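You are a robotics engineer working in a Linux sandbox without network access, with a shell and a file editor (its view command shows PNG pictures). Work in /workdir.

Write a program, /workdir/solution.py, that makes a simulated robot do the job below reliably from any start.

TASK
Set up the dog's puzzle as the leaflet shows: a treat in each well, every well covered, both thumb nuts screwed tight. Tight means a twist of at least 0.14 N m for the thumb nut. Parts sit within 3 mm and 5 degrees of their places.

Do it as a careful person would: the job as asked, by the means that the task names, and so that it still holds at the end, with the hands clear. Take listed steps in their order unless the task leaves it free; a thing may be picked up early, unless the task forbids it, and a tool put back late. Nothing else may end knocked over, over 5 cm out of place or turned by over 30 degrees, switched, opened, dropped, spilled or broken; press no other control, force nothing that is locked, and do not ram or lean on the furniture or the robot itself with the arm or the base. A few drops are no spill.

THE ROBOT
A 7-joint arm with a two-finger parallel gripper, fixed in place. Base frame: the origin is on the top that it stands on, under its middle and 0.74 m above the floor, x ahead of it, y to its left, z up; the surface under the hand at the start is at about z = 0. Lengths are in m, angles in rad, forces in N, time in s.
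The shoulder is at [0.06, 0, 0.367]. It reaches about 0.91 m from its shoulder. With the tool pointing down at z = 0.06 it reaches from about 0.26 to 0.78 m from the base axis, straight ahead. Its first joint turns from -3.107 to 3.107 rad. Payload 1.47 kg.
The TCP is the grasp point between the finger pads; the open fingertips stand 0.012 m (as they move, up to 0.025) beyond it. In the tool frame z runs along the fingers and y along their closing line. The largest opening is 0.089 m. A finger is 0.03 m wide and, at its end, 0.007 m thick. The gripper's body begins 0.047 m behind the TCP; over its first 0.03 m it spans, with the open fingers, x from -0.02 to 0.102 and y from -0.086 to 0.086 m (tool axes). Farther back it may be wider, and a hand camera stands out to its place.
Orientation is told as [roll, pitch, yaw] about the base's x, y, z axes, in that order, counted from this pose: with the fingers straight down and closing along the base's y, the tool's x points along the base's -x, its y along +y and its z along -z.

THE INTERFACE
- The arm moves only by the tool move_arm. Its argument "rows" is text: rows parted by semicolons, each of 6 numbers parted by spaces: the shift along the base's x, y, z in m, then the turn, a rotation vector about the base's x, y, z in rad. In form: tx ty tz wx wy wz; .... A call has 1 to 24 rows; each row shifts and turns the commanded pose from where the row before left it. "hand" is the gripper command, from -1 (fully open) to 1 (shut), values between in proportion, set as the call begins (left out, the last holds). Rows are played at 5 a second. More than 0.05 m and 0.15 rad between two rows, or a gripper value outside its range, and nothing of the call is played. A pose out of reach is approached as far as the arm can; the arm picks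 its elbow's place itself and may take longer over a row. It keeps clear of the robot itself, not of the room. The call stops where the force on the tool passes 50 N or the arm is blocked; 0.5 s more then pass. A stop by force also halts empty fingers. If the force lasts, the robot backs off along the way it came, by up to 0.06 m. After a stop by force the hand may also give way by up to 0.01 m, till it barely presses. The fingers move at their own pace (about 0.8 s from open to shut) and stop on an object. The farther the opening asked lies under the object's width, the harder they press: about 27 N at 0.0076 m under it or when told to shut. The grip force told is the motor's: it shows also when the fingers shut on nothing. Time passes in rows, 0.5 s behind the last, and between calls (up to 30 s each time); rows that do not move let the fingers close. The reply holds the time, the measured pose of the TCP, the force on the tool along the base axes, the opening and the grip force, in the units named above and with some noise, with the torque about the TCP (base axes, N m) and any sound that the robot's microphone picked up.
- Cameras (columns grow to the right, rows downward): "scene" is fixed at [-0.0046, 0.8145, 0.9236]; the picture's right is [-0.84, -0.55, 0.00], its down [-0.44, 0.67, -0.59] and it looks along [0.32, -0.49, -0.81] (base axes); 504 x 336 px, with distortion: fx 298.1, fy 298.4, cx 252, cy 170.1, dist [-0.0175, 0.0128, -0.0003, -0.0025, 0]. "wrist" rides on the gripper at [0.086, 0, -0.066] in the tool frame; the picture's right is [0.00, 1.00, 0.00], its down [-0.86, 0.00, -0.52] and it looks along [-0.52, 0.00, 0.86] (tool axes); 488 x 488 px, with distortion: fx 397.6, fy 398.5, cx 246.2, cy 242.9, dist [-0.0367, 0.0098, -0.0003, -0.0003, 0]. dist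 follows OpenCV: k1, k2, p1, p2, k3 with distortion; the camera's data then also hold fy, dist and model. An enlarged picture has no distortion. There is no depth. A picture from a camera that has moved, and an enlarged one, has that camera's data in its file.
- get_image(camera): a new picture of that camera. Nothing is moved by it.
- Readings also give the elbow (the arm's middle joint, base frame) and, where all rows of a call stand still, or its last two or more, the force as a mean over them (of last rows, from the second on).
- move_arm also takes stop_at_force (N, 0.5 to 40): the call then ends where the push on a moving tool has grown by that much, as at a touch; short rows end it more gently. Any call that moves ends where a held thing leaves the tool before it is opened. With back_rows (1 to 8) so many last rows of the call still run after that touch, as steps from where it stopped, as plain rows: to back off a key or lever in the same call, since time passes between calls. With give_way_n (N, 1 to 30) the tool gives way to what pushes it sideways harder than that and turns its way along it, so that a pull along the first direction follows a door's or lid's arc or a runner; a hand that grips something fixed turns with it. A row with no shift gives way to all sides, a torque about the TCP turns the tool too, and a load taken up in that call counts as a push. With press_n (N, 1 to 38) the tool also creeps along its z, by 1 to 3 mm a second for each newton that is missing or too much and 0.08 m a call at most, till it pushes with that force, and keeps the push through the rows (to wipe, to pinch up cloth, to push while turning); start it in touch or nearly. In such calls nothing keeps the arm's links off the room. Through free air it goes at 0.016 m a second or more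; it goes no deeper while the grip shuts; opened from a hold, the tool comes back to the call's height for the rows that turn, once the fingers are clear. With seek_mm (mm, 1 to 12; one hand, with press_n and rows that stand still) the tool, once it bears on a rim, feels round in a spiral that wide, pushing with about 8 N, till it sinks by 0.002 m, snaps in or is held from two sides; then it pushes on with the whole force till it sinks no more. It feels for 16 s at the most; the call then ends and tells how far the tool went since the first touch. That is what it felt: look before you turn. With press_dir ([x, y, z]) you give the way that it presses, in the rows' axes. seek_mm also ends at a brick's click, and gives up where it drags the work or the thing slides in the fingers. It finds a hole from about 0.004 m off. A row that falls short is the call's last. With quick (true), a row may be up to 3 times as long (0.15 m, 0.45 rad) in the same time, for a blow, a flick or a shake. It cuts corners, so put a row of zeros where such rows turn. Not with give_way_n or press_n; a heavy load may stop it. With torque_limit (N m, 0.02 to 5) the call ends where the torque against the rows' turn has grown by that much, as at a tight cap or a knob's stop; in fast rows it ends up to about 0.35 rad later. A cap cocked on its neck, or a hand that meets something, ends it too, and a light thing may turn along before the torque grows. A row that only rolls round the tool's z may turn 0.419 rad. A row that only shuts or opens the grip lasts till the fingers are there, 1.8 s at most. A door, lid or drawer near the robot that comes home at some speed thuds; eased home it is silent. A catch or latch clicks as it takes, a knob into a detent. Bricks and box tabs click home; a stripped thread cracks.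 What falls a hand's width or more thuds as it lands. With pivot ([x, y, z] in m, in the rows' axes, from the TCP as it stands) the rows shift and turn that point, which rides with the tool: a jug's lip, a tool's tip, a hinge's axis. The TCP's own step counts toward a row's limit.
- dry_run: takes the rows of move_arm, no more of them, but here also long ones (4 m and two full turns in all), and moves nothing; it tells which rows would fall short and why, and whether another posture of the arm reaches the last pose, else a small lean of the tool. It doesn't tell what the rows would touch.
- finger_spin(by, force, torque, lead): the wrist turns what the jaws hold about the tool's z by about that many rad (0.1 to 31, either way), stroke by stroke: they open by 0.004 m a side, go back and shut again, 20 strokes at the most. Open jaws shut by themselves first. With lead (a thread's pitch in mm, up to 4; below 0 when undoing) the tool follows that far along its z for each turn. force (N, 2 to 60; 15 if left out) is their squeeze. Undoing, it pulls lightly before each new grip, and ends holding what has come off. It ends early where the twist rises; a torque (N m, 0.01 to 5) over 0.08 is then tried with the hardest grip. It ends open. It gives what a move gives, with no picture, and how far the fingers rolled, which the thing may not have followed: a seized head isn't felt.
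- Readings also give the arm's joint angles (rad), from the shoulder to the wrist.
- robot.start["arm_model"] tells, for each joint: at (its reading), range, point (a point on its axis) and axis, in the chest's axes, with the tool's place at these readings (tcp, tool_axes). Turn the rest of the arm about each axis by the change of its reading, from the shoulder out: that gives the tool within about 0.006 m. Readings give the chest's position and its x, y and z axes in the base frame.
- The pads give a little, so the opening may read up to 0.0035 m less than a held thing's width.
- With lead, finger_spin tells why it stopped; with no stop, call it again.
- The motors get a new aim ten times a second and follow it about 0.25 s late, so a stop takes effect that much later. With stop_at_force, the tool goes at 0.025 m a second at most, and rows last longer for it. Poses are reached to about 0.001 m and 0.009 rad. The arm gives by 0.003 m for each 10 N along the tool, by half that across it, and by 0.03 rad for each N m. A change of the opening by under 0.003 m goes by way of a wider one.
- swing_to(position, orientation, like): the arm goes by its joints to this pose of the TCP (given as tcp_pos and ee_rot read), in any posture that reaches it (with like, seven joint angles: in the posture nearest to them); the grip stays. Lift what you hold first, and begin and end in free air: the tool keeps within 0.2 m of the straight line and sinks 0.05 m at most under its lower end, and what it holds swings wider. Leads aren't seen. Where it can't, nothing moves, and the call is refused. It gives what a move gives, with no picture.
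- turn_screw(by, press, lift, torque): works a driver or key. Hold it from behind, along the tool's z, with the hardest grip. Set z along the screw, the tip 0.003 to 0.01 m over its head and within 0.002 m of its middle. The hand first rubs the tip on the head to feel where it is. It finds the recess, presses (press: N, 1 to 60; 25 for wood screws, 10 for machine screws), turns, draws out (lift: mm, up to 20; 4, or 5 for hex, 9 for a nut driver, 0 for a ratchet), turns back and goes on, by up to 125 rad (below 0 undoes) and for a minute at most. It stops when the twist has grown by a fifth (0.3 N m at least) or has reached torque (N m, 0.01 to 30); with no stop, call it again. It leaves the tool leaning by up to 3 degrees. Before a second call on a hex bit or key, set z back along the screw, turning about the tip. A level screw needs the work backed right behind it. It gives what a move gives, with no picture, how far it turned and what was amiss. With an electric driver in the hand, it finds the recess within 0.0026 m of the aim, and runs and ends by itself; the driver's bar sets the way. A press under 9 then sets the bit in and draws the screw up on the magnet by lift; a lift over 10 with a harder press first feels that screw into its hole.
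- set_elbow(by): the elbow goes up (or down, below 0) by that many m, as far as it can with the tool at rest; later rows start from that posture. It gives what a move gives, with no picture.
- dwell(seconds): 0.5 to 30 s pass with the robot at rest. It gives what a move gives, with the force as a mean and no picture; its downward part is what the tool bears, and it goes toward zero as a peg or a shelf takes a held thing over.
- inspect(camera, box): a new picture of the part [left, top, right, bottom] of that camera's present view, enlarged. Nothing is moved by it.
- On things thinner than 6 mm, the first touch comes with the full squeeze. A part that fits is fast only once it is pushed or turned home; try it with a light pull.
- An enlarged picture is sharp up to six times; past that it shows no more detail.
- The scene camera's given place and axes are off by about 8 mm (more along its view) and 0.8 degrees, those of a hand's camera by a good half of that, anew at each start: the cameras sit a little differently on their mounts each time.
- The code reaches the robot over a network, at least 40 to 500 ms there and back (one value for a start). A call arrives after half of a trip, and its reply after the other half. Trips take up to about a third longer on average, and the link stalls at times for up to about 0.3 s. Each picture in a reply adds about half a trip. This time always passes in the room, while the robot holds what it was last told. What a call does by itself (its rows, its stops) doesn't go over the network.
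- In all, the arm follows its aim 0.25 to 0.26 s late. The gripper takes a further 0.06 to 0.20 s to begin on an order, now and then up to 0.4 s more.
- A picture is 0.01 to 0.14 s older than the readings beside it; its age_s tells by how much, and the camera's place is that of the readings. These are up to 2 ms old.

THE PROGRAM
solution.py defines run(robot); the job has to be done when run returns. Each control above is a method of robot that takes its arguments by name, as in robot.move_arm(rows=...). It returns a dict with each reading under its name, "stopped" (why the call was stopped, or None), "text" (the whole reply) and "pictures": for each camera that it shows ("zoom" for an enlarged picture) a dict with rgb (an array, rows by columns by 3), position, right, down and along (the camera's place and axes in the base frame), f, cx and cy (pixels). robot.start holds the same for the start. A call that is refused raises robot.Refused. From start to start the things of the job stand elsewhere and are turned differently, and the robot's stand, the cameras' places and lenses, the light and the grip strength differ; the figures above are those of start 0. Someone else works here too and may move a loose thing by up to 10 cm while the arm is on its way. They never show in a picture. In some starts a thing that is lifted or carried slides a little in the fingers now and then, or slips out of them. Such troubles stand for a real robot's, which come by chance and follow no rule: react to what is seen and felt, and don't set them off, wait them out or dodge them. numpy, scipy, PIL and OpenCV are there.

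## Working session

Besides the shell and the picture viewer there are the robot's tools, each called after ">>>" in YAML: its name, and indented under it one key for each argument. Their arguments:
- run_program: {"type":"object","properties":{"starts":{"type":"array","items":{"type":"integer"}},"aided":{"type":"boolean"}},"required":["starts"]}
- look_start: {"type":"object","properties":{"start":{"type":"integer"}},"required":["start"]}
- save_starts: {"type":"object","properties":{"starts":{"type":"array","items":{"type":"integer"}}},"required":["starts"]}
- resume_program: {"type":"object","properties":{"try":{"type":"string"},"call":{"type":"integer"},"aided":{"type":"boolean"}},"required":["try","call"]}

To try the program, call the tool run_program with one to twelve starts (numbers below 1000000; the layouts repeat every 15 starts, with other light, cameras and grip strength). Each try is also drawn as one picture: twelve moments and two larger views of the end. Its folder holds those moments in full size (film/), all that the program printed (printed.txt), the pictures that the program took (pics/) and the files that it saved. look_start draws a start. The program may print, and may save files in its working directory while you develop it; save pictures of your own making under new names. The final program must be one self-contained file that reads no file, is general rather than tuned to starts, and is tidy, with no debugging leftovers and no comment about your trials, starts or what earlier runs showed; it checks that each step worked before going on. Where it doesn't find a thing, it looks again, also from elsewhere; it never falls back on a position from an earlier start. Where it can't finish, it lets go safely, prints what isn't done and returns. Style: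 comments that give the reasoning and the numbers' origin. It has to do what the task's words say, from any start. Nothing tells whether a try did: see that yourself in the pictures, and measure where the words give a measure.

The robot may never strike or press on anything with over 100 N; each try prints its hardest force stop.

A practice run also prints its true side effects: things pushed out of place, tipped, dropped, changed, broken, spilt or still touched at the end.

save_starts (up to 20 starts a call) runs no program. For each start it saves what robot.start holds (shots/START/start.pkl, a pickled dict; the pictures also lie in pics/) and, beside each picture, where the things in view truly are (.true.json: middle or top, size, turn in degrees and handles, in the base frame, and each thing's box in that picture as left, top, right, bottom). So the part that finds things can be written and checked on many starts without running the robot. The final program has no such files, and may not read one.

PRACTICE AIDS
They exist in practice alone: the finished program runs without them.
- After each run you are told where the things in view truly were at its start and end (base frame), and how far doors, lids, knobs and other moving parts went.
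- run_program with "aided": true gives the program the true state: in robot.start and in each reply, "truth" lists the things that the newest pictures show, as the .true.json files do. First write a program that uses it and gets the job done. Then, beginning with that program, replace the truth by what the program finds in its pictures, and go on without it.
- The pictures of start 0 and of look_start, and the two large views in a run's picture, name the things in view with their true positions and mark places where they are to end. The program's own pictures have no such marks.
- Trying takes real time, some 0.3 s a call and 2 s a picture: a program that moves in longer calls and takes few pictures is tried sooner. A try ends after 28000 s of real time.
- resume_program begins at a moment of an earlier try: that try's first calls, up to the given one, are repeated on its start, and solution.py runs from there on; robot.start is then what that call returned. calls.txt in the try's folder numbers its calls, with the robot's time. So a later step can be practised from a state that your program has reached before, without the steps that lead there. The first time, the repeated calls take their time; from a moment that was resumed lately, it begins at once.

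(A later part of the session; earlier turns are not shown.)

```bash
cd /workdir && python3 dev/show.py 059_start374 215 335 | cut -c1-210
```

```text
220 rim 1
220 measure slider [ 102.2 -337.2   -0. ][-0.  0. 15.] [s1.0/m0.28 s0.74/m0.94]
221 elbow [-1.  -0.3 -0.6  2.9 -1.   0.2  0.9] [-1.  -0.3 -0.6  2.9 -1.   0.2  0.9] [-0.5  0.2  1.1] None
223 grip slider [-0.  -0.  37.6][ 180.    0. -105.] True
224 rim 1
224 measure slider [ 102.2 -337.4   -0. ][-0.  0. 15.] [s0.97/m0.36 s0.62/m1.0]
227 closed 0.0231 0.02395 28 [-0.8 0.6 0.6]
231 held slider [ 0.7  0.1 37.6][ -0.2   0.1 -75.1] s0.87/m0.53 [ 0.7 -0.  37.3][ -0.2   0.2 -75.2]
231 track [ 296.1 -307.7   -0. ][  0.  -0. -90.] s0.94/m0.48
233 held slider [ 0.7  0.1 37.6][ -0.1   0.2 -74.9] s0.98/m0.33 [ 0.7 -0.  37.3][ -0.2   0.2 -75.2]
233 track [ 295.9 -307.6   -0. ][  0.  -0. -90.] s0.95/m0.63
235 lowered [-0.5 -0.4  0.3] [0.2 -0.4 -0.1] stopped in row 15: the force on the tool changed by as much as was ask
238 track [ 296.2 -307.6   -0. ][  0.  -0. -90.] s0.95/m0.43
238 fitted right slider [-67.6  -0.2  -0. ][-0.  -0.   0.1] s0.99/m0.44 0.9212
243 pushed [67.6  0.   0. ] [-0.7  0.5  1. ] [0 0.2 -0.8] None
246 track [ 296.2 -307.5   -0. ][  0.   -0.  -90.1] s0.99/m0.26
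246 fitted right slider [ 0.6  0.  -0. ][ 0.  0. -0.] s1.0/m0.25 0.7671
249 rim 0.9928
249 measure bone block [ 445.3 -404.4   -0. ][ 0.  -0.  10.9] [s1.0/m0.27]
250 elbow [-0.8  0.4 -0.1  2.   0.6  0.7 -1.7] [-0.8  0.4 -0.1  2.   0.6  0.7 -1.7] [ 0.3 -1.1 -0.1] None
252 grip bone block [-0. -0. 39.][180.   0.  -0.] True
253 rim 0.9774
253 measure bone block [ 444.6 -404.2    0. ][-0.  -0.  10.8] [s1.0/m0.39]
256 closed 0.0261 0.026 28.4 [0.5 0.1 -0.5]
261 held bone block [-0.8  0.1 39.2][  -0.2   -0.5 -179.9] s0.99/m0.36 [-0.9 -0.  39.3][ -0.2  -0.  179.8]
261 track [ 296.5 -307.5   -0. ][  0.  -0. -90.] s0.99/m0.28
263 held bone block [-0.7  0.  39. ][  -0.2   -0.4 -180. ] s0.97/m0.33 [-0.9 -0.  39.3][ -0.2  -0.  179.8]
263 track [ 296.5 -307.6   -0. ][  0.  -0. -90.] s0.99/m0.28
265 lowered [ 1.5 -0.7 11.4] [-0.3 1.1 -0.3] stopped in row 4: the force on the tool changed by as much as was aske
267 lowered [ 0.3  0.1 10.7] [-1.3 0.9 -1.1] stopped in row 4: the force on the tool changed by as much as was aske
269 lowered [ 0.  -0.6 10.9] [0.4 1 0.1] stopped in row 6: the force on the tool changed by as much as was aske
271 lowered [ 1.1 -0.5 10.4] [-1.1 0.4 -0.1] stopped in row 6: the force on the tool changed by as much as was aske
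273 lowered [-0.4 -0.2 10.5] [-0.3 1.1 0.3] stopped in row 4: the force on the tool changed by as much as was aske
275 lowered [-0.3  0.4 11.1] [0.9 0.2 0.6] stopped in row 5: the force on the tool changed by as much as was aske
277 lowered [ 0.3  0.5 10.9] [-0.1 0.4 0.6] stopped in row 6: the force on the tool changed by as much as was aske
279 lowered [-0.4 -1.1 11.2] [-0.1 0.4 -0.2] stopped in row 4: the force on the tool changed by as much as was aske
281 lowered [-0.5 -0.   9.9] [-0.3 0.7 -0.3] stopped in row 6: the force on the tool changed by as much as was aske
283 lowered [ 0.8  0.  10.1] [0.6 0 -0.6] stopped in row 7: the force on the tool changed by as much as was aske
285 lowered [ 1.4 -0.2 10. ] [0.5 0.4 -0.5] stopped in row 4: the force on the tool changed by as much as was aske
287 lowered [-0.3 -0.2 10.5] [0.2 0.9 -0.5] stopped in row 6: the force on the tool changed by as much as was aske
289 lowered [ 0.1  0.3 10.9] [-0.5 1.1 1.3] stopped in row 5: the force on the tool changed by as much as was aske
290 setback the bone block does not go into its place
291 elbow [-0.1  0.2 -0.8  2.6  0.4  0.4  0.3] [-0.1  0.2 -0.8  2.6  0.4  0.4  0.3] [ 0.5 -0.3 -0.5] None
294 held bone block [-1.   0.1 39.3][ -0.2  -0.5 180. ] s1.0/m0.22 [-0.9 -0.  39.3][ -0.2  -0.  179.8]
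299 elbow [-0.6  0.3 -0.7  2.7  0.6  0.3 -0.3] [-0.9  0.2 -0.5  2.7  0.4  0.3 -0.2] [ 0.1  0.6 -0. ] None
302 rim 1
302 measure bone block [ 102.4 -336.5   -0. ][ 0.   0.  90.2] [s1.0/m0.28]
303 elbow [-1.1 -0.3 -0.6  2.9 -0.9  0.2  0.8] [-1.1 -0.3 -0.6  2.9 -0.9  0.2  0.8] [0.1 0.5 1.9] None
305 grip bone block [-0. -0. 39.][180.   0. 180.] True
306 rim 1
306 measure bone block [ 102.5 -336.     0. ][ 0.   0.  90.3] [s0.99/m0.4]
309 closed 0.026 0.026 28 [0.4 0.4 0.3]
313 held bone block [-0.3  0.1 45.7][ 0.1 -0.1  0.2] s1.0/m0.26 [-0.1  0.  41.3][ 0.1 -0.   0.1]
313 track [ 296.4 -307.2   -0. ][  0.  -0. -90.] s0.99/m0.26
315 held bone block [-0.3 -0.  45.5][ 0.1 -0.2  0.1] s1.0/m0.24 [-0.1  0.  41.3][ 0.1 -0.   0.1]
315 track [ 296.4 -307.3   -0. ][  0.  -0. -90.] s0.98/m0.26
317 lowered [-0.2 -0.4 10.6] [0.4 1.5 -0.3] stopped in row 5: the force on the tool changed by as much as was aske
319 lowered [ 0.8 -0.1 10.8] [0.6 1 -0.3] stopped in row 7: the force on the tool changed by as much as was aske
321 lowered [ 0.6  0.4 10.6] [0.3 -0.5 -1] stopped in row 5: the force on the tool changed by as much as was aske
323 lowered [0.4 0.  0.9] [0.2 0.2 -0.2] stopped in row 15: the force on the tool changed by as much as was ask
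326 track [ 296.5 -307.6   -0. ][  0.  -0. -90.] s1.0/m0.24
326 fitted bone block [-0.8  0.2  0. ][-0.   0.   0.1] s0.96/m0.36 0.9402
329 rim 0.9561
329 measure swing cover [ 482.5 -545.5   -0. ][  -0.   -0. -134.] [s1.0/m0.26]
331 grip swing cover [-0.  -0.  36.1][180.    0.  -34.4] True
332 rim 1
332 measure swing cover [ 482.7 -545.1    0. ][  -0.    -0.  -133.6] [s1.0/m0.36]
335 closed 0.0235 0.024 27.8 [-0.3 0.1 -0.2]
```

```bash
cd /workdir && cat src/4_scene.py
```

```text
# ------------------------------------------------------------------------------------ scene
TABLE_SOLID = cuboid((-2, 2), (-2, 2), (-1, 0))


def aimed(target, distance, swivel, lean):
    """The tool pose in which the camera looks at a point from that far."""
    tool = tool_pose((0, 0, 0), bearing_of(target) + np.pi + swivel, lean)
    tool[:3, 3] = target - tool[:3, :3] @ (CAMERA_PLACE + distance * CAMERA_AXIS)
    return tool


def guided(slot):
    """The pose in its guide that is nearest to where a slot's part is thought to lie."""
    x, y, z = slot.lying[:3, 3]
    if slot.kind is COVER:
        eye = moved(slot.pose, (COVER_ARM, 0, 0))
        return pose(eye, np.arctan2(eye[1] - y, eye[0] - x)) @ pose((-COVER_ARM, 0, 0))
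    return {SLIDER: pose((x, CHANNEL_Y, DECK)), BLOCK: slot.pose,
            NUT: pose((*slot.pose[:2, 3], z))}.get(slot.kind, slot.lying)


class Scene:
    """What is known of the table, kept up to date by looking."""

    def __init__(self, robot, arm):
        self.robot, self.arm = robot, arm
        self.camera = Camera(robot.start)
        self.slots = leaflet_steps()
        self.leaflet = self.board = None
        self.leaflet_margin = 0.016  # the survey places it no better than this
        self.loose = []     # the parts that lie on the table
        self.held = None    # the part in the hand, posed in the tool's frame
        self.taken = None   # that pose as it was when the fingers closed
        self.overview = []  # the views of the last survey

    def picture(self):
        reply = self.robot.get_image(camera="wrist")
        return View(reply["pictures"]["wrist"], self.camera, self.arm.tool, self.arm.gap)

    def fixtures(self):
        """The robot's stand, the leaflet and the wall."""
        obstacles = Obstacles()
        obstacles.add(STAND_SOLIDS, np.eye(4), 0.004)
        if self.leaflet is None:  # it may be on any side, as near as leaves the hand room before it
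            for bearing in np.arange(12) * np.pi / 6:
                obstacles.add(WALL_SOLIDS, pose(around_shoulder(bearing, 0.32, 0), bearing - np.pi / 2), 0.0)
        else:
            obstacles.add([np.vstack(LEAFLET_TILES)], self.leaflet @ LEAFLET_SHEET, self.leaflet_margin)
            obstacles.add([LEAFLET_FOOT, *WALL_SOLIDS], self.leaflet, 0.004)
        return obstacles

    def obstacles(self, skip=None):
        obstacles = self.fixtures()
        obstacles.add([TABLE_SOLID], np.eye(4), -0.004)
        if self.board is not None:
            obstacles.add(BOARD_SOLIDS, self.board, -0.002)
        for slot in self.slots:
            if slot.lying is not None and slot is not skip:
                obstacles.add(slot.kind.solids, self.board @ slot.lying, 0.0)
        for thing in self.loose:
            if thing is not skip:
                obstacles.add(thing.kind.solids, thing.pose, 0.003)
        return obstacles

    def hand(self, gap=None):
        return hand_points(self.arm.gap if gap is None else gap, self.held)

    def foreground(self, view):
        """The pixels of the hand, its load, the stand and the leaflet with its drawn parts."""
        mask = view.fingers() | view.paint(STAND_SOLIDS[:1], grow=3)
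        if self.leaflet is not None:
            mask |= view.paint(LEAFLET_TILES, self.leaflet @ LEAFLET_SHEET, 6)
        if self.held:
            mask |= view.paint(self.held.kind.solids, view.tool @ self.held.pose, 8)
        return mask

    def off_table(self, view):
        """The pixels in which nothing can be seen lying on the table."""
        mask = self.foreground(view)
        if self.board is not None:
            mask |= view.paint(BOARD_SOLIDS, self.board, 4) | self.on_board(view, self.board)
        return mask

    def on_board(self, view, board, skip=None):
        """The pixels of the parts that have been fitted; the treats lie below the rims."""
        mask = np.zeros(view.shape, bool)
        for slot in self.slots:
            if slot.lying is not None and slot is not skip and slot.kind is not TREAT:
                mask |= view.paint(slot.kind.solids, board @ slot.lying, 3)
        return mask

    def look_at(self, target, distance=0.26, swivel=None, lean=0.35):
        """A view of a point, as nearly from that side and at that lean as there is room for."""
        obstacles, fixtures, hand = self.obstacles(), self.fixtures(), self.hand()
        wanted = np.clip(self.arm.polar[3], -1.5, 1.5) if swivel is None else swivel
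        choices = itertools.product(wanted + np.arange(-2, 2.1, 0.5), lean + np.arange(-0.6, 0.61, 0.2))
        for turn, tilt in sorted(choices, key=lambda c: abs(c[0] - wanted) + 3 * abs(c[1] - lean)):
            tool = aimed(target, distance, turn, tilt)
            sight_line = np.linspace(moved(tool, CAMERA_PLACE), target, 14)[:-2]
            if (abs(swivel_of(tool)) < MOST_SWIVEL and within_reach(tool)
                    and obstacles.clearance(tool, hand) > 0.02 and fixtures.distance(sight_line) > 0.012
                    and self.arm.travel(tool, obstacles, hand)):
                return self.picture()
        raise Setback("there is no place to look from")

    def survey(self, again=0):
        """Looks over the table from high up; each repeat does so from other places."""
        arm = self.arm
        if self.leaflet is None:
            arm.get_ready()
        # From 0.46 m up five views overlap and show the half circle that the arm reaches.
        radius, z, lean = ((0.40, 0.46, 0.58), (0.36, 0.42, 0.25), (0.42, 0.42, 0.8))[again % 3]
        views = []
        # From left to right: the other way round, an elbow that is out to the left does not follow.
        for bearing in np.linspace(1.5, -1.5, 5) if again == 0 else np.linspace(1.8, -1.8, 8):
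            if arm.travel(from_polar([bearing, radius, z, 0, lean, 0]), self.obstacles(), self.hand()):
                views.append(self.picture())
        if not views:
            raise Setback("there is no place to look from")
        self.overview = views
        if self.leaflet is None:
            self.camera.balance(views)
            leaflet, score = find_leaflet(views)
            note("leaflet", leaflet, score)
            if score < 0.9:  # a strip of table before nothing at all scores 0.5
                raise Setback("the leaflet was not found")
            self.leaflet = leaflet

    def board_sight(self, view, board):
        return Sight(view, self.foreground(view) | self.on_board(view, board))

    def find_board(self, views):
        """Finds the board anew, as the largest patch of wood in these views."""
        found = [(board_patch(view, self.foreground(view)), view) for view in views]
        found = [(patch, view) for patch, view in found if patch is not None]
        if not found:
            raise Setback("the board was not found")
        patch, view = max(found, key=lambda pair: pair[0].sum())
        for _ in range(3):
            view = self.look_at(view.on_level(centroid(patch), DECK)[0], 0.44, 0.0, STRAIGHT_DOWN)
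            patch = board_patch(view, self.foreground(view))
            if patch is None:
                break
            fits = [fit_pose([self.board_sight(view, guess)], guess, [0.02, 0.02, 0.006, 0.01, 0.01, 0.1],
                             (0.012, 0.008, 0.005, 0.003, 0.002))
                    for guess in board_guesses(view, patch)]
            board, fit = min(fits, key=lambda pair: pair[1].misfit)
            note("board", board, [f[1] for f in fits])
            if fit.share > 0.6:
                self.board = pose((*board[:2, 3], 0), yaw_of(board))
                return view
        raise Setback("the board was not found")

    def calibrate(self, first):
        """Finds how the camera sits on the hand, from views of the board from several sides."""
        middle = moved(self.board, (0, 0, DECK))
        views = [first] + [self.look_at(middle, distance, swivel, lean) for distance, swivel, lean in (
            (0.30, -1.8, 0.3), (0.20, -0.9, 0.0), (0.26, 0.0, 0.3), (0.20, 0.9, 0.1), (0.26, 1.8, 0.5))]
        sights = [self.board_sight(view, self.board) for view in views]
        # The mount is told to be off by about 5 mm, more along its view, and half a degree. The table is level.
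        spread = np.r_[0.005, 0.005, 0.012, [0.01] * 3, flat(0.01, 0.03, 0.001)]
        # Seen from opposite sides such errors add up, so the search begins wide and narrows slowly.
        reaches = (0.03, 0.03, 0.02, 0.02, 0.012, 0.012, 0.008, 0.005, 0.003, 0.0015, 0.001)
        mount, board, results = self.camera.mount, self.board, []
        for _ in range(3):
            level = pose((*board[:2, 3], 0), yaw_of(board))
            fit = refine(sights, lambda values, view: inverse(view.tool @ mount @ twist(values[:6]))
                         @ shifted(level, values[6:]), spread, reaches)
            note("calibration", fit)
            mount, board = mount @ twist(fit.values[:6]), shifted(level, fit.values[6:])
            results.append((fit.share, mount, board))
            if fit.share > 0.92:
                break
        share, mount, board = max(results, key=lambda result: result[0])
        if share < 0.83:  # at least five of the six views have to agree
            raise Setback("the views of the board do not agree")
        self.camera.mount, self.board = mount, board

    def measure_leaflet(self):
        """Refines the leaflet's pose by its outline, so that parts close to it can be taken."""
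        sights = [LeafletSight(view, view.fingers()) for view in self.overview]
        leaflet, fit = fit_pose(sights, self.leaflet, flat(0.015, 0.08), (0.035, 0.02, 0.012, 0.006, 0.003))
        note("leaflet fit", leaflet, fit)
        if fit.share > 0.45:
            self.leaflet, self.leaflet_margin = leaflet, 0.006

    def explore(self):
        """Finds the leaflet, the board, the camera's true place and the parts."""
        for again in range(6):
            try:
                self.survey(again)
                self.calibrate(self.find_board(self.overview))
                self.measure_leaflet()
                for view in self.overview:
                    self.notice(view)
                return
            except (*SETBACKS, self.robot.Refused) as setback:
                note("setback", str(setback))
                print(f"Setback: {setback}.")
                reason = setback
        raise Stuck(reason)

    def track_board(self, view):
        """Refines the board's pose in a view; tells whether it is still about where it was."""
        sights = [self.board_sight(view, self.board)]
        # The model and the camera's place are good to 0.6 mm, which from close by is some pixels.
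        tolerance = max(1.3, 0.0006 * view.focal[0] / (view.pose[2, 3] - DECK))
        reaches = (0.003, 0.0015, 0.001)
        board, fit = fit_pose(sights, self.board, flat(0.003, 0.015), reaches, tolerance)
        if fit.share < 0.92:  # it stands loose, and a few newtons shove it
            shoved = min((fit_pose(sights, pose(shift) @ self.board, flat(0.005, 0.04), reaches, tolerance)
                          for shift in np.vstack([disc(0.004, 0, corners=6), disc(0.008, 0, corners=12)])),
                         key=lambda pair: pair[1].misfit)
            if shoved[1].share > fit.share + 0.08:
                board, fit = shoved
        note("track", board, fit)
        if fit.share < 0.7:
            return False
        self.board = board
        return True

    def follow_board(self, distance=0.44):
        """A view of the board from above; the board is found anew if it has been moved."""
        view = self.look_at(moved(self.board, (0, 0, DECK)), distance, 0.0, STRAIGHT_DOWN)
        if not self.track_board(view):
            view = self.find_board([view])
            self.track_board(view)
        return view

    def notice(self, view):
        """Brings the list of loose parts up to date with a view; gives those that it shows."""
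        hidden = self.off_table(view)
        shown = []
        for thing in spot_parts(view, hidden):
            known = [old for old in self.loose
                     if old.kind is thing.kind and apart(old.pose, thing.pose) < 0.025]
            if not known:
                self.loose.append(thing)
            elif thing.match > min(known[0].match, 0.6):
                known[0].pose, known[0].match = thing.pose, thing.match
            shown.append(known[0] if known else thing)
        # Glare can hide a part's colour, so it is only dropped where something else shows instead.
        known = np.any([view.table] + [view.paint(thing.kind.solids, thing.pose, 2) for thing in shown], axis=0)
        for thing in list(self.loose):
            place = view.paint(thing.kind.solids, thing.pose) & ~hidden
            if thing not in shown and place.sum() > 100 and known[place].mean() > 0.75:
                self.loose.remove(thing)
        return shown

    def missing(self, kind):
        """How many more parts of a kind are needed than are known."""
        return (sum(slot.kind is kind and slot.lying is None for slot in self.slots)
                - sum(thing.kind is kind and thing.match > 0 for thing in self.loose))

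    def search(self, kind):
        """Looks over the whole table for missing parts of a kind."""
        for again in range(1, 4):
            if self.missing(kind) > 0:
                self.survey(again)
                for view in self.overview:
                    self.notice(view)
                for view in self.overview:
                    for patch in self.strays(view, kind)[0][:max(0, self.missing(kind))]:
                        self.loose.append(Thing(kind, pose(crossing([view], [patch])), fallen=True))

    def strays(self, view, kind):
        """The patches of a kind's colour that are no known part's, and the pixels that may hide more."""
        own = view.coloured(kind.hue, kind.saturation) & ~view.coloured(WOOD_HUE, 0)
        hidden = self.foreground(view)
        known = [(thing.kind, thing.pose) for thing in self.loose if thing.match > 0]
        known += [(slot.kind, self.board @ slot.lying) for slot in self.slots if slot.lying is not None
                  and not (slot.kind is TREAT and kind is not TREAT)]
        for other, frame in known:
            alike = other.hue[0] < kind.hue[1] - 5 and kind.hue[0] < other.hue[1] - 5
            hidden |= view.paint(other.solids, frame, 4) & (alike | ~grown(own, 3))
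        own &= view.table_top() & ~hidden
        found = []
        for patch in patches(own, 25):
            size = view.paint(kind.solids, pose(crossing([view], [patch]))).sum()
            if 0.2 * size < patch.sum() < 2 * size and (kind is not COVER or shade_fits(view, patch, kind)):
                found.append(patch)
        return found, hidden

    def blockers(self, skip=None):
        """What may stand between the camera and a part on the board."""
        blockers = Obstacles()
        blockers.add(RAIL_SOLIDS, self.board, 0.0003)
        for slot in self.slots:
            if slot.lying is not None and slot is not skip:
                blockers.add(slot.kind.solids, self.board @ slot.lying, 0.0003)
        return blockers

    def examine_fallen(self, thing):
        """Finds how a fallen part lies, from three sides; gives the last view."""
        kind, place = thing.kind, thing.pose[:3, 3]
        thing.match = 0.0
        sights, masks = [], []
        for distance, swivel, lean in ((0.38, None, 0.5), (0.22, -1.6, 0.1), (0.22, 0, 0.1), (0.22, 1.6, 0.1)):
            view = self.look_at(place, distance, swivel, lean)
            found, hidden = self.strays(view, kind)
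            offsets = [np.linalg.norm((crossing([view], [patch]) - place)[:2]) for patch in found]
            if found and (not sights or min(offsets) < 0.04):
                masks.append(found[np.argmin(offsets)])
                sights.append(PartSight(view, hidden, kind, self.blockers()))
                place = crossing([sight.view for sight in sights], masks)
        if len(sights) > 1:
            thing.pose, thing.match = tumbled_pose(sights, masks, self.obstacles(thing))
        note("fallen", kind.name, thing.pose, float(thing.match), len(sights))
        if thing.match < 0.4:
            self.loose.remove(thing)
            raise Setback(f"the {kind.name} was not found where it fell")
        return view

    def fell_into_well(self, thing):
        """Whether a fallen part is a treat below the rim of an empty well, which it then fills."""
        lying = inverse(self.board) @ thing.pose
        for slot in self.slots:
            if (thing.kind is slot.kind is TREAT and slot.lying is None and apart(lying, slot.pose) < WELL_RADIUS
                    and moved(lying, TREAT.corners)[:, 2].max() < DECK + 0.0005):
                slot.lying, slot.done = lying, True
                self.loose.remove(thing)
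                return True
        return False

    def measure(self, thing, views, last=False):
        """Refines the pose of a part on the table; tells whether it fits these views."""
        kind = thing.kind
        sights = [PartSight(view, self.off_table(view), kind) for view in views]
        spread = flat(0.01, 0.3 if kind.symmetry else FIXED)
        # What has no table showing round it lies on the tray.
        view = views[0]
        rim = view.paint(kind.solids, thing.pose, 9) & ~view.paint(kind.solids, thing.pose, 4)
        rim &= ~self.off_table(view)
        thing.pose[2, 3] = TRAY_FLOOR if view.table[rim].sum() < 0.3 * rim.sum() else 0.0
        note("rim", float(view.table[rim].mean()))
        # A slider is only 2 mm longer than wide, too little for the rough pose to tell.
        guesses = [thing.pose @ pose(yaw=turn) for turn in (0, np.pi / 2)[:1 + (kind is SLIDER)]]
        fits = [fit_pose(sights, guess, spread, (0.004, 0.002, 0.001, 0.001)) for guess in guesses]
        found, fit = min(fits, key=lambda pair: pair[1].misfit)
        note("measure", kind.name, found, [f[1] for f in fits])
        if fit.share < 0.5 or (last and fit_pose(sights[-1:], found, [FIXED] * 6, [0.001])[1].share < 0.4):
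            return False
        thing.pose = found
        return True

    def examine(self, thing):
        """A close view of a loose part, or of one of its kind near its place, and that part."""
        side = (None, 1.2, -1.2)[thing.tries % 3]
        thing.tries += 1
        if thing.fallen:
            return thing, self.examine_fallen(thing)
        for _ in range(3):
            place = moved(thing.pose, (0, 0, 0.01))
            view = self.look_at(place, swivel=side)
            shown = [other for other in self.notice(view) if other.kind is thing.kind]
            if thing in self.loose and thing.match > 0:  # glare may hide its colour
                shown.append(thing)
            nearest = min(shown, key=lambda other: apart(other.pose, pose(place)), default=None)
            if nearest is None:
                break
            thing = nearest
            if apart(thing.pose, pose(place)) < 0.04:
                fits = self.measure(thing, [view])
                if fits and (thing.kind is not NUT or hole_votes([view], thing.pose) >= 0):
                    return thing, view
                thing.fallen = fits or thing.tries > 1
                break
        thing.match *= thing.fallen
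        raise Setback(f"the {thing.kind.name} was not found as it had been")

    def measure_held(self, view):
        """Refines the held part's pose in the hand; tells whether it shows there."""
        held = self.held
        sights = [PartSight(view, view.fingers(4), held.kind)]
        to_camera = inverse(self.camera.mount)
        turn = 0.1 if held.kind.symmetry else FIXED
        # One view hardly tells a shift across the fingers from one along them. But a part is
        # taken to within a millimetre; after that it slides along them or swings between them.
        slid = [0.0007, 0.0005, 0.004, 0.005, 0.02, turn / 2]
        swung = [0.004, 0.002, 0.006, 0.15, 0.15, 1.5 * turn]
        pads = pose((0, 0, tip_reach(view.gap) - 0.007))
        guesses = [(self.taken, slid, 0.0), (raised(self.taken, 0.007), slid, 0.1)]
        guesses += [(pads @ pose(lean=swing) @ inverse(pads) @ self.taken, swung, 0.2)
                    for swing in (0, 0.25, -0.25, 0.5, -0.5)]
        best = 0.45
        for guess, spread, handicap in guesses:
            if 0.95 - handicap > best:
                fit = refine(sights, lambda values, _: to_camera @ shifted(guess, values),
                             spread, (0.008, 0.005, 0.0025, 0.001, 0.0006)[spread is slid:])
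                if fit.share - handicap > best:
                    best, held.pose = fit.share - handicap, shifted(guess, fit.values)
                    note("held", held.kind.name, held.pose, fit, self.taken)
        return best > 0.45

    def measure_fitted(self, slot, view):
        """Refines where a slot's part lies on the board; tells whether it shows there."""
        kind, hidden = slot.kind, self.foreground(view)
        if kind is TREAT:
            hidden |= ~view.paint([disc(WELL_RADIUS - 0.001, DECK, *slot.pose[:2, 3])], self.board)
        # What guides a part leaves it about a millimetre of play; a cover swings about its eye.
        spread = {TREAT: flat(0.01, 0.2), SLIDER: [0.01, *flat(0.0006, 0.015)[1:]], BLOCK: flat(0.0006, 0.015),
                  COVER: flat(0.0005, 0.2), NUT: flat(0.0005, FIXED, 0.005)}[kind]
        pivot = pose((COVER_ARM * (kind is COVER), 0, 0))
        guess = guided(slot) @ pivot

        def lying(values):
            return shifted(guess, values) @ inverse(pivot)

        to_camera = inverse(view.pose) @ self.board
        fit = refine([PartSight(view, hidden, kind, self.blockers(slot))],
                     lambda values, _: to_camera @ lying(values),
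                     spread, (0.006, 0.003, 0.001, 0.001)[kind is BLOCK:])
        place = view.paint(kind.solids, self.board @ lying(fit.values)) & ~hidden
        own = view.coloured(kind.hue, kind.saturation)[place]
        note("fitted", slot.name, inverse(slot.pose) @ lying(fit.values), fit, own.sum() / max(1, len(own)))
        if fit.share < 0.5 or own.sum() < 0.15 * len(own):
            return False
        slot.lying = lying(fit.values)
        return True
```

```bash
cd /workdir && cat src/3_motion.py
```

```text
# ----------------------------------------------------------------------------------- motion
# The last joint is in the middle of its range when the camera is on the hand's far side, and at
# its end 3.05 rad from there. This "swivel" is kept within less, as the elbow shifts it a little.
MOST_SWIVEL = 2.7
# Upper arm and forearm add up to 0.649 m; some bend is kept.
MOST_STRETCH = 0.643
# Once the forearm has rolled by a quarter turn the wrist turns over, which takes 0.1 m off the reach.
MOST_ROLL = 1.5
# Nearer to the shoulder the upright arm folds till four of its axes are parallel, and wobbles as the hand rolls.
FOLDED = 0.28
# At this height of the TCP a carried part passes 0.02 m over the knobs on the board.
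TRAVEL = 0.12


def to_polar(tool):
    """A tool pose as bearing, radius, height, swivel, lean and roll."""
    roll, lean, yaw = Rotation.from_matrix((tool @ DOWN)[:3, :3]).as_euler("xyz")
    place = tool[:3, 3]
    bearing = bearing_of(place)
    return np.array([bearing, radius_of(place), place[2], wrap(yaw - bearing - np.pi), lean, roll])


def from_polar(polar):
    bearing, radius, z, swivel, lean, roll = polar
    return tool_pose(around_shoulder(bearing, radius, z), bearing + np.pi + swivel, lean, roll)


def swivel_of(tool):
    return to_polar(tool)[3]


def wrist_of(tool):
    """The wrist lies 0.247 m behind the TCP and 0.076 m to the side, towards the shoulder."""
    behind = backed(tool, 0.247)[:3, 3]
    inward = SHOULDER - behind
    inward -= tool[:3, 2] * (inward @ tool[:3, 2])
    return behind + 0.076 * inward / np.linalg.norm(inward)


def within_reach(tool):
    return np.linalg.norm(wrist_of(tool) - SHOULDER) < MOST_STRETCH


def folded(tool):
    return radius_of(tool[:3, 3]) < FOLDED


def box_points(solids, spacing):
    """Points over the faces of the solids' bounding boxes."""
    points = []
    for solid in solids:
        low, high = solid.min(axis=0), solid.max(axis=0)
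        grid = cuboid(*[np.linspace(a, b, int(np.ceil((b - a) / spacing)) + 1) for a, b in zip(low, high)])
        points.append(grid[np.any(np.isclose(grid, low) | np.isclose(grid, high), axis=1)])
    return np.vstack(points)


def hand_points(gap, load=None):
    """The hand's surface in the tool's frame, with that of a thing that it holds."""
    points = [box_points(finger_solids(gap), 0.012), box_points(HAND_SOLIDS, 0.022)]
    if load:
        points += [moved(load.pose, solid) for solid in load.kind.solids]
    return np.vstack(points)


class Obstacles:
    """Boxes to keep clear of, each with a margin of its own."""

    def __init__(self):
        self.boxes = []

    def add(self, solids, frame, margin):
        for solid in solids:
            low, high = solid.min(axis=0), solid.max(axis=0)
            self.boxes.append((inverse(frame @ pose((low + high) / 2)), (high - low) / 2, margin))

    def distance(self, points, radii=0.0):
        """The least room between balls at these points and the boxes, up to 0.05 m."""
        middle = points.mean(axis=0)
        extent = np.linalg.norm(points - middle, axis=1).max() + np.max(radii)
        least = 0.05
        for to_box, half, margin in self.boxes:
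            if np.linalg.norm(np.maximum(np.abs(moved(to_box, middle)) - half, 0)) < extent + 0.07:
                beyond = np.abs(moved(to_box, points)) - half
                gaps = np.linalg.norm(np.maximum(beyond, 0), axis=1) + np.minimum(beyond.max(axis=1), 0)
                least = min(least, (gaps - radii).min() - margin)
        return least

    def hide(self, eye, points):
        """Which of the points lie in or behind a box, as seen from the eye."""
        hidden = np.zeros(len(points), bool)
        for to_box, half, margin in self.boxes:
            start = moved(to_box, eye)
            ways = moved(to_box, points) - start + 1e-12
            shares = np.array([(side * (half + margin) - start) / ways for side in (-1, 1)])
            hidden |= shares.min(axis=0).max(axis=1) < np.minimum(shares.max(axis=0).min(axis=1), 1)
        return hidden

    def clearance(self, tool, hand):
        """The room left round the hand, the wrist and the forearm's lower end."""
        wrist = wrist_of(tool)
        forearm = SHOULDER + (0, 0, 0.1) - wrist  # the elbow is above the shoulder
        balls = [backed(tool, back)[:3, 3] for back in (0.16, 0.20, 0.24, 0.27)]
        balls += [wrist, wrist + 0.25 * forearm * (radius_of(wrist) > 0.3)]
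        return min(self.distance(moved(tool, hand)), self.distance(np.array(balls), 0.052))


def eased(start, end, length, turn):
    """Steps from start to end that begin and end gently and keep within a row's limits."""
    count = int(np.ceil(1.5 * max(length / 0.045, turn / 0.135))) + 1
    shares = np.arange(1, count + 1) / count
    return [start + (end - start) * share for share in shares ** 2 * (3 - 2 * shares)]


def polar_path(corners):
    """Tool poses along legs that are straight in polar terms, so that they go round the robot."""
    path = []
    for start, end in zip(corners, corners[1:]):
        change = np.abs(end - start)
        length = np.linalg.norm([change[0] * max(start[1], end[1]), change[1], change[2]])
        turn = np.linalg.norm([end[0] + end[3] - start[0] - start[3], change[4], change[5]])
        if length > 1e-4 or turn > 1e-3:
            path += [from_polar(polar) for polar in eased(start, end, length, turn)]
    return path


def straight_path(start, end, step):
    """Tool poses on the straight line, at most step apart."""
    shift, turn = end[:3, 3] - start[:3, 3], turn_between(start, end)
    count = int(max(1, np.ceil(np.linalg.norm(shift) / step), np.ceil(np.linalg.norm(turn) / 0.1)))
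    return [shifted(start, np.r_[shift, turn] * (index + 1) / count) for index in range(count)]


def as_rows(start, path):
    rows = [np.r_[end[:3, 3] - begin[:3, 3], turn_between(begin, end)]
            for begin, end in zip([start] + path, path)]
    return "; ".join(" ".join(f"{number:.6f}" for number in row) for row in rows)


def hand_command(gap):
    return float(np.clip(1 - 2 * gap / FULL_GAP, -1, 1))


class Linkage:
    """The arm's joints, from the model that the robot tells."""

    def __init__(self, start):
        model = start["arm_model"]
        chest = pose(start["chest position"])
        chest[:3, :3] = np.transpose(start["chest axes"])
        self.rest = np.array(model["at"])
        self.points = moved(chest, model["point"])
        self.axes = np.array(model["axis"]) @ chest[:3, :3].T
        self.tool = reading_pose(start)

    def at(self, angles):
        """The tool's pose at these angles, and how each joint then shifts and turns it."""
        frame, points, axes = np.eye(4), [], []
        turns = Rotation.from_rotvec(self.axes * (angles - self.rest)[:, None]).as_matrix()
        for point, axis, turn in zip(self.points, self.axes, turns):
            points.append(moved(frame, point))
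            axes.append(frame[:3, :3] @ axis)
            frame = frame @ np.r_[np.c_[turn, point - turn @ point], [[0, 0, 0, 1]]]
        tool = frame @ self.tool
        return tool, np.c_[np.cross(axes, tool[:3, 3] - points), axes].T

    def along(self, angles, path):
        """The angles along a path: the robot always moves its joints by the least that it can."""
        angles = np.array(angles)
        for goal in path:
            for tool in straight_path(self.at(angles)[0], goal, 0.012):
                reached, slopes = self.at(angles)
                error = np.r_[tool[:3, 3] - reached[:3, 3], turn_between(reached, tool)]
                angles = angles + slopes.T @ np.linalg.solve(slopes @ slopes.T + 1e-4 * np.eye(6), error)
            yield angles


class Arm:
    """Moves the arm to absolute poses.

    Rows count from the commanded pose, which the robot does not tell. The joints go in steps
    of 0.1 degrees, so the measured pose scatters round it by half a millimetre. It is therefore
    followed here by adding up the rows, and drawn to the running mean of the readings.
    """

    def __init__(self, robot):
        self.robot = robot
        self.linkage = Linkage(robot.start)
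        self.upright = None  # the reply after the elbow was last raised
        self.aside = False   # whether it has been lowered since
        self.choosy = True   # whether ways on which the wrist would turn over are refused
        self.missed = []     # the goals that it has lately been stopped short of
        self.take(robot.start)

    def take(self, reply):
        """Starts afresh from a reading, after a call that chose its own way."""
        self.reply = reply
        self.aim = self.tool
        self.readings = 1
        return reply

    @property
    def tool(self):
        return reading_pose(self.reply)

    @property
    def gap(self):
        return self.reply["finger_gap"]

    @property
    def turned_over(self):
        return abs(self.reply["joint angles"][4]) > MOST_ROLL

    @property
    def polar(self):
        """The commanded pose; near the last joint's ends its reading tells the swivel's side."""
        polar = to_polar(self.aim)
        if abs(polar[3]) > 2.0 and polar[3] * self.reply["joint angles"][6] > 0:
            polar[3] -= 2 * np.pi * np.sign(polar[3])
        return polar

    def follow(self, path, **options):
        """Plays a path; gives the reason if it was cut short."""
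        for first in range(0, len(path), 24):
            part = path[first:first + 24]
            self.reply = self.robot.move_arm(rows=as_rows(self.aim, part), **options)
            options.pop("hand", None)
            stopped = self.reply["stopped"]
            error = np.r_[self.tool[:3, 3] - part[-1][:3, 3], turn_between(part[-1], self.tool)]
            slack = 0.004 + 0.01 * np.ptp([tool[:3, 3] for tool in path], axis=0).sum()  # long moves settle late
            if stopped and "as far along as the tool got" in stopped:
                self.aim = nearest_on([self.aim] + part, self.tool[:3, 3])
            elif stopped or np.linalg.norm(error[:3]) > slack or np.linalg.norm(error[3:]) > 0.03:
                self.take(self.reply)
                stopped = stopped or "the arm fell short"
            else:
                self.readings = min(self.readings + 1, 6)
                self.aim = shifted(part[-1], error / self.readings)
            if stopped:
                return stopped
        return None

    def line(self, goal, step=0.02, **options):
        return self.follow(straight_path(self.aim, goal, step), **options)

    def touch(self, goal, force=3.0, step=0.001):
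        """Creeps towards the goal; tells whether something was met on the way."""
        stopped = self.line(goal, step, stop_at_force=force)
        if stopped and "as much as was asked" not in stopped:
            raise Setback(stopped)
        return bool(stopped)

    def rub(self, path):
        """Follows a path while the tool keeps up a light push downward."""
        self.follow(path, press_n=3, press_dir=[0, 0, -1])
        self.take(self.reply)

    def drag(self, way):
        """Draws along what the fingertips rest on; the push builds up in the first rows."""
        self.rub([pose(share * way) @ self.aim for share in np.linspace(-0.25, 1, 16).clip(0)])

    def grip(self, gap):
        """Sets the fingers' opening; at zero they take hold with their full force."""
        self.reply = self.robot.move_arm(rows="0 0 0 0 0 0", hand=hand_command(gap))

    def reaches(self, path):
        """Asks the robot, which knows its own body and its joints' ends."""
        picked = np.unique(np.linspace(0, len(path) - 1, 24).round().astype(int))
        reply = self.robot.dry_run(rows=as_rows(self.aim, [path[index] for index in picked]))
        return "fall short" not in reply["text"]

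    def turns_over(self, path):
        """Whether the wrist would turn over on a path."""
        postures = self.linkage.along(self.reply["joint angles"], path)
        return not self.turned_over and any(abs(angles[4]) > MOST_ROLL for angles in postures)

    def raise_elbow(self):
        """Turning the hand makes the elbow wander sideways; this brings it back to the top."""
        angles = self.reply["joint angles"]
        if self.reply is not self.upright and max(abs(angles[2]), abs(angles[4])) > 0.6:
            self.reply = self.upright = self.robot.set_elbow(by=0.3)
            note("elbow", np.array(angles) / 1000, np.array(self.reply["joint angles"]) / 1000, self.tool[:3, 3] - self.aim[:3, 3], self.reply["stopped"])

    def lower_elbow(self):
        """Swings the elbow out to the side, 0.15 m under its top, where the last joint rolls the hand alone."""
        self.reply = self.robot.set_elbow(by=min(-0.01, 0.5 - self.reply["elbow"][2]))
        self.aside = True
        note("lowered elbow", np.array(self.reply["joint angles"]) / 1000, self.tool[:3, 3] - self.aim[:3, 3])

    def back_off(self, goal):
        """Goes straight to a pose; if the folded arm is in its own way, it lowers its elbow for that."""
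        if self.line(goal, 0.012) and folded(self.aim):
            self.lower_elbow()
            self.line(goal, 0.012)

    def swing(self, bearing, radius, z, swivel):
        """Goes by the joints to a pose with the hand straight down, in the plain upright posture."""
        with contextlib.suppress(self.robot.Refused):  # it may find a way the next time
            self.take(self.robot.swing_to(position=around_shoulder(bearing, radius, z).tolist(),
                                          orientation=[0, 0, wrap(bearing + np.pi + swivel)],
                                          like=[bearing, 0, 0, 1.7, 0, 1.4, 0]))

    def get_ready(self):
        """Turns the camera outward and the elbow up, by a way that is clear wherever the wall is."""
        start = self.polar
        # Here the hand is over the leaflet, the wrist under the shelves and the elbow over the shoulder.
        radius, z, bearing = 0.39, 0.28, max(0, start[0])
        self.follow(polar_path([start, np.r_[start[0], radius, z, start[3:]], np.r_[bearing, radius, z, 0, 0, 0]]))
        self.raise_elbow()
        # An upper arm that is rolled round leaves the first joint half its way; here it unrolls on the spot.
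        if abs(self.reply["joint angles"][2]) > MOST_ROLL:
            self.swing(bearing, radius, z, 0)
        self.follow(polar_path([self.polar, np.r_[bearing, radius, z + 0.03, 0, 0.3, 0]]))
        note("ready", np.array(self.reply["joint angles"]) / 1000, self.tool[:3, 3], self.reply["stopped"])

    def unwind(self, obstacles, hand):
        """Gives the arm an upright posture again, high over the table and far from the wall."""
        def roomy(tool):  # a swing may sink by 0.05 m and stray by 0.2 m, with the wrist level with the shelves
            return tool[2, 3] > 0.38 and obstacles.distance(raised(tool, 0.247)[None, :3, 3], 0.28) > 0

        now, _, _, swivel, lean, _ = self.polar
        bearings = sorted(np.linspace(-1.5, 1.5, 13), key=lambda bearing: abs(bearing - now))
        for bearing, turn, tilt, radius in itertools.product(bearings, (0, 1, -1), (0, lean), (0.38, 0.52)):
            high = from_polar([bearing, radius, 0.44, np.clip(swivel + turn, -3, 3), tilt, 0])
            path = roomy(high) and next(self.routes(high, obstacles, hand), None)
            if path and self.reaches(path):
                self.follow(path)
                break
        if roomy(self.tool):
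            self.swing(bearing_of(self.tool[:3, 3]), 0.38, 0.44, np.clip(swivel, -1, 1))
        note("unwound", np.array(self.reply["joint angles"]) / 1000, self.tool[:3, 3], self.reply["stopped"])

    def routes(self, goal, obstacles, hand):
        """The clear ways to a pose, the lowest and most direct first."""
        start, end = self.polar, to_polar(goal)
        # A way may be as tight as its ends are, but no tighter.
        least = min(0.004, obstacles.clearance(self.aim, hand), obstacles.clearance(goal, hand)) - 0.001
        # Only a short way may stay low: something may have been put in it unseen.
        ways = [[start, end]] if apart(self.aim, goal) < 0.03 else []
        for height, radius in itertools.product((TRAVEL, 0.15, 0.19, 0.25, 0.36), (None, 0.6, 0.4)):
            ups = [start.copy(), end.copy()]
            for corner in ups:
                corner[2] = max(corner[2], height)
            if radius is None:
                ways.append([start, *ups, end])
                continue
            # Turn where there is room: drawn in from the leaflet, or out from the stand.
            for corner in ups:
                corner[1] = np.clip(corner[1], 0.33, radius)
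            ways.append([start, *ups, end])
            ways.append([start, np.r_[start[:2], ups[0][2], start[3:]], *ups,
                         np.r_[end[:2], ups[1][2], end[3:]], end])
        for corners in ways:
            path = polar_path(corners) or [goal]
            if all(within_reach(tool) and obstacles.clearance(tool, hand) >= least for tool in path):
                yield path

    def go(self, goal, obstacles, hand, then=(), gap=None):
        """Goes to a pose if the poses to follow can be reached from it; tells whether it did."""
        if sum(apart(goal, missed) < 0.03 and np.linalg.norm(turn_between(goal, missed)) < 0.3
               for missed in self.missed) > 1:  # once may be chance
            return False
        for path in itertools.islice(self.routes(goal, obstacles, hand), 4):
            whole = path + list(then)
            if (self.aside or not self.choosy or not self.turns_over(whole)) and self.reaches(whole):
                # Two rows at rest let the arm settle before a picture is taken.
                options = {} if gap is None else {"hand": hand_command(gap)}
                stopped = self.follow(path + [goal] * 2, **options)
                if stopped:
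                    self.missed.append(goal)
                    raise Setback(stopped)
                return True
        return False

    def travel(self, goal, obstacles, hand, then=(), gap=None, rolling=False):
        """As go, but in a good posture: upright, or with the elbow aside if the hand is to roll near the stand."""
        def unfolded(tool):  # the elbow changes sides only where the arm has room for it
            return from_polar([bearing_of(tool[:3, 3]), FOLDED + 0.1, TRAVEL + 0.02, 0, 0, 0])

        if self.aside:
            self.go(unfolded(self.aim), obstacles, hand)
            self.aside = False
        self.raise_elbow()
        if abs(self.reply["joint angles"][4]) > MOST_ROLL - 0.3 and self.reply["grasp_force"] < 5:
            self.unwind(obstacles, hand)  # but nothing is carried that high
        if rolling and folded(goal) and self.go(unfolded(goal), obstacles, hand):
            self.lower_elbow()
        return self.go(goal, obstacles, hand, then, gap)


def nearest_on(path, place):
    """The pose on a path that is nearest to a place."""
    fine = [tool for start, end in zip(path, path[1:]) for tool in straight_path(start, end, 0.0001)]
    return min([path[0]] + fine, key=lambda tool: np.linalg.norm(tool[:3, 3] - place))
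```

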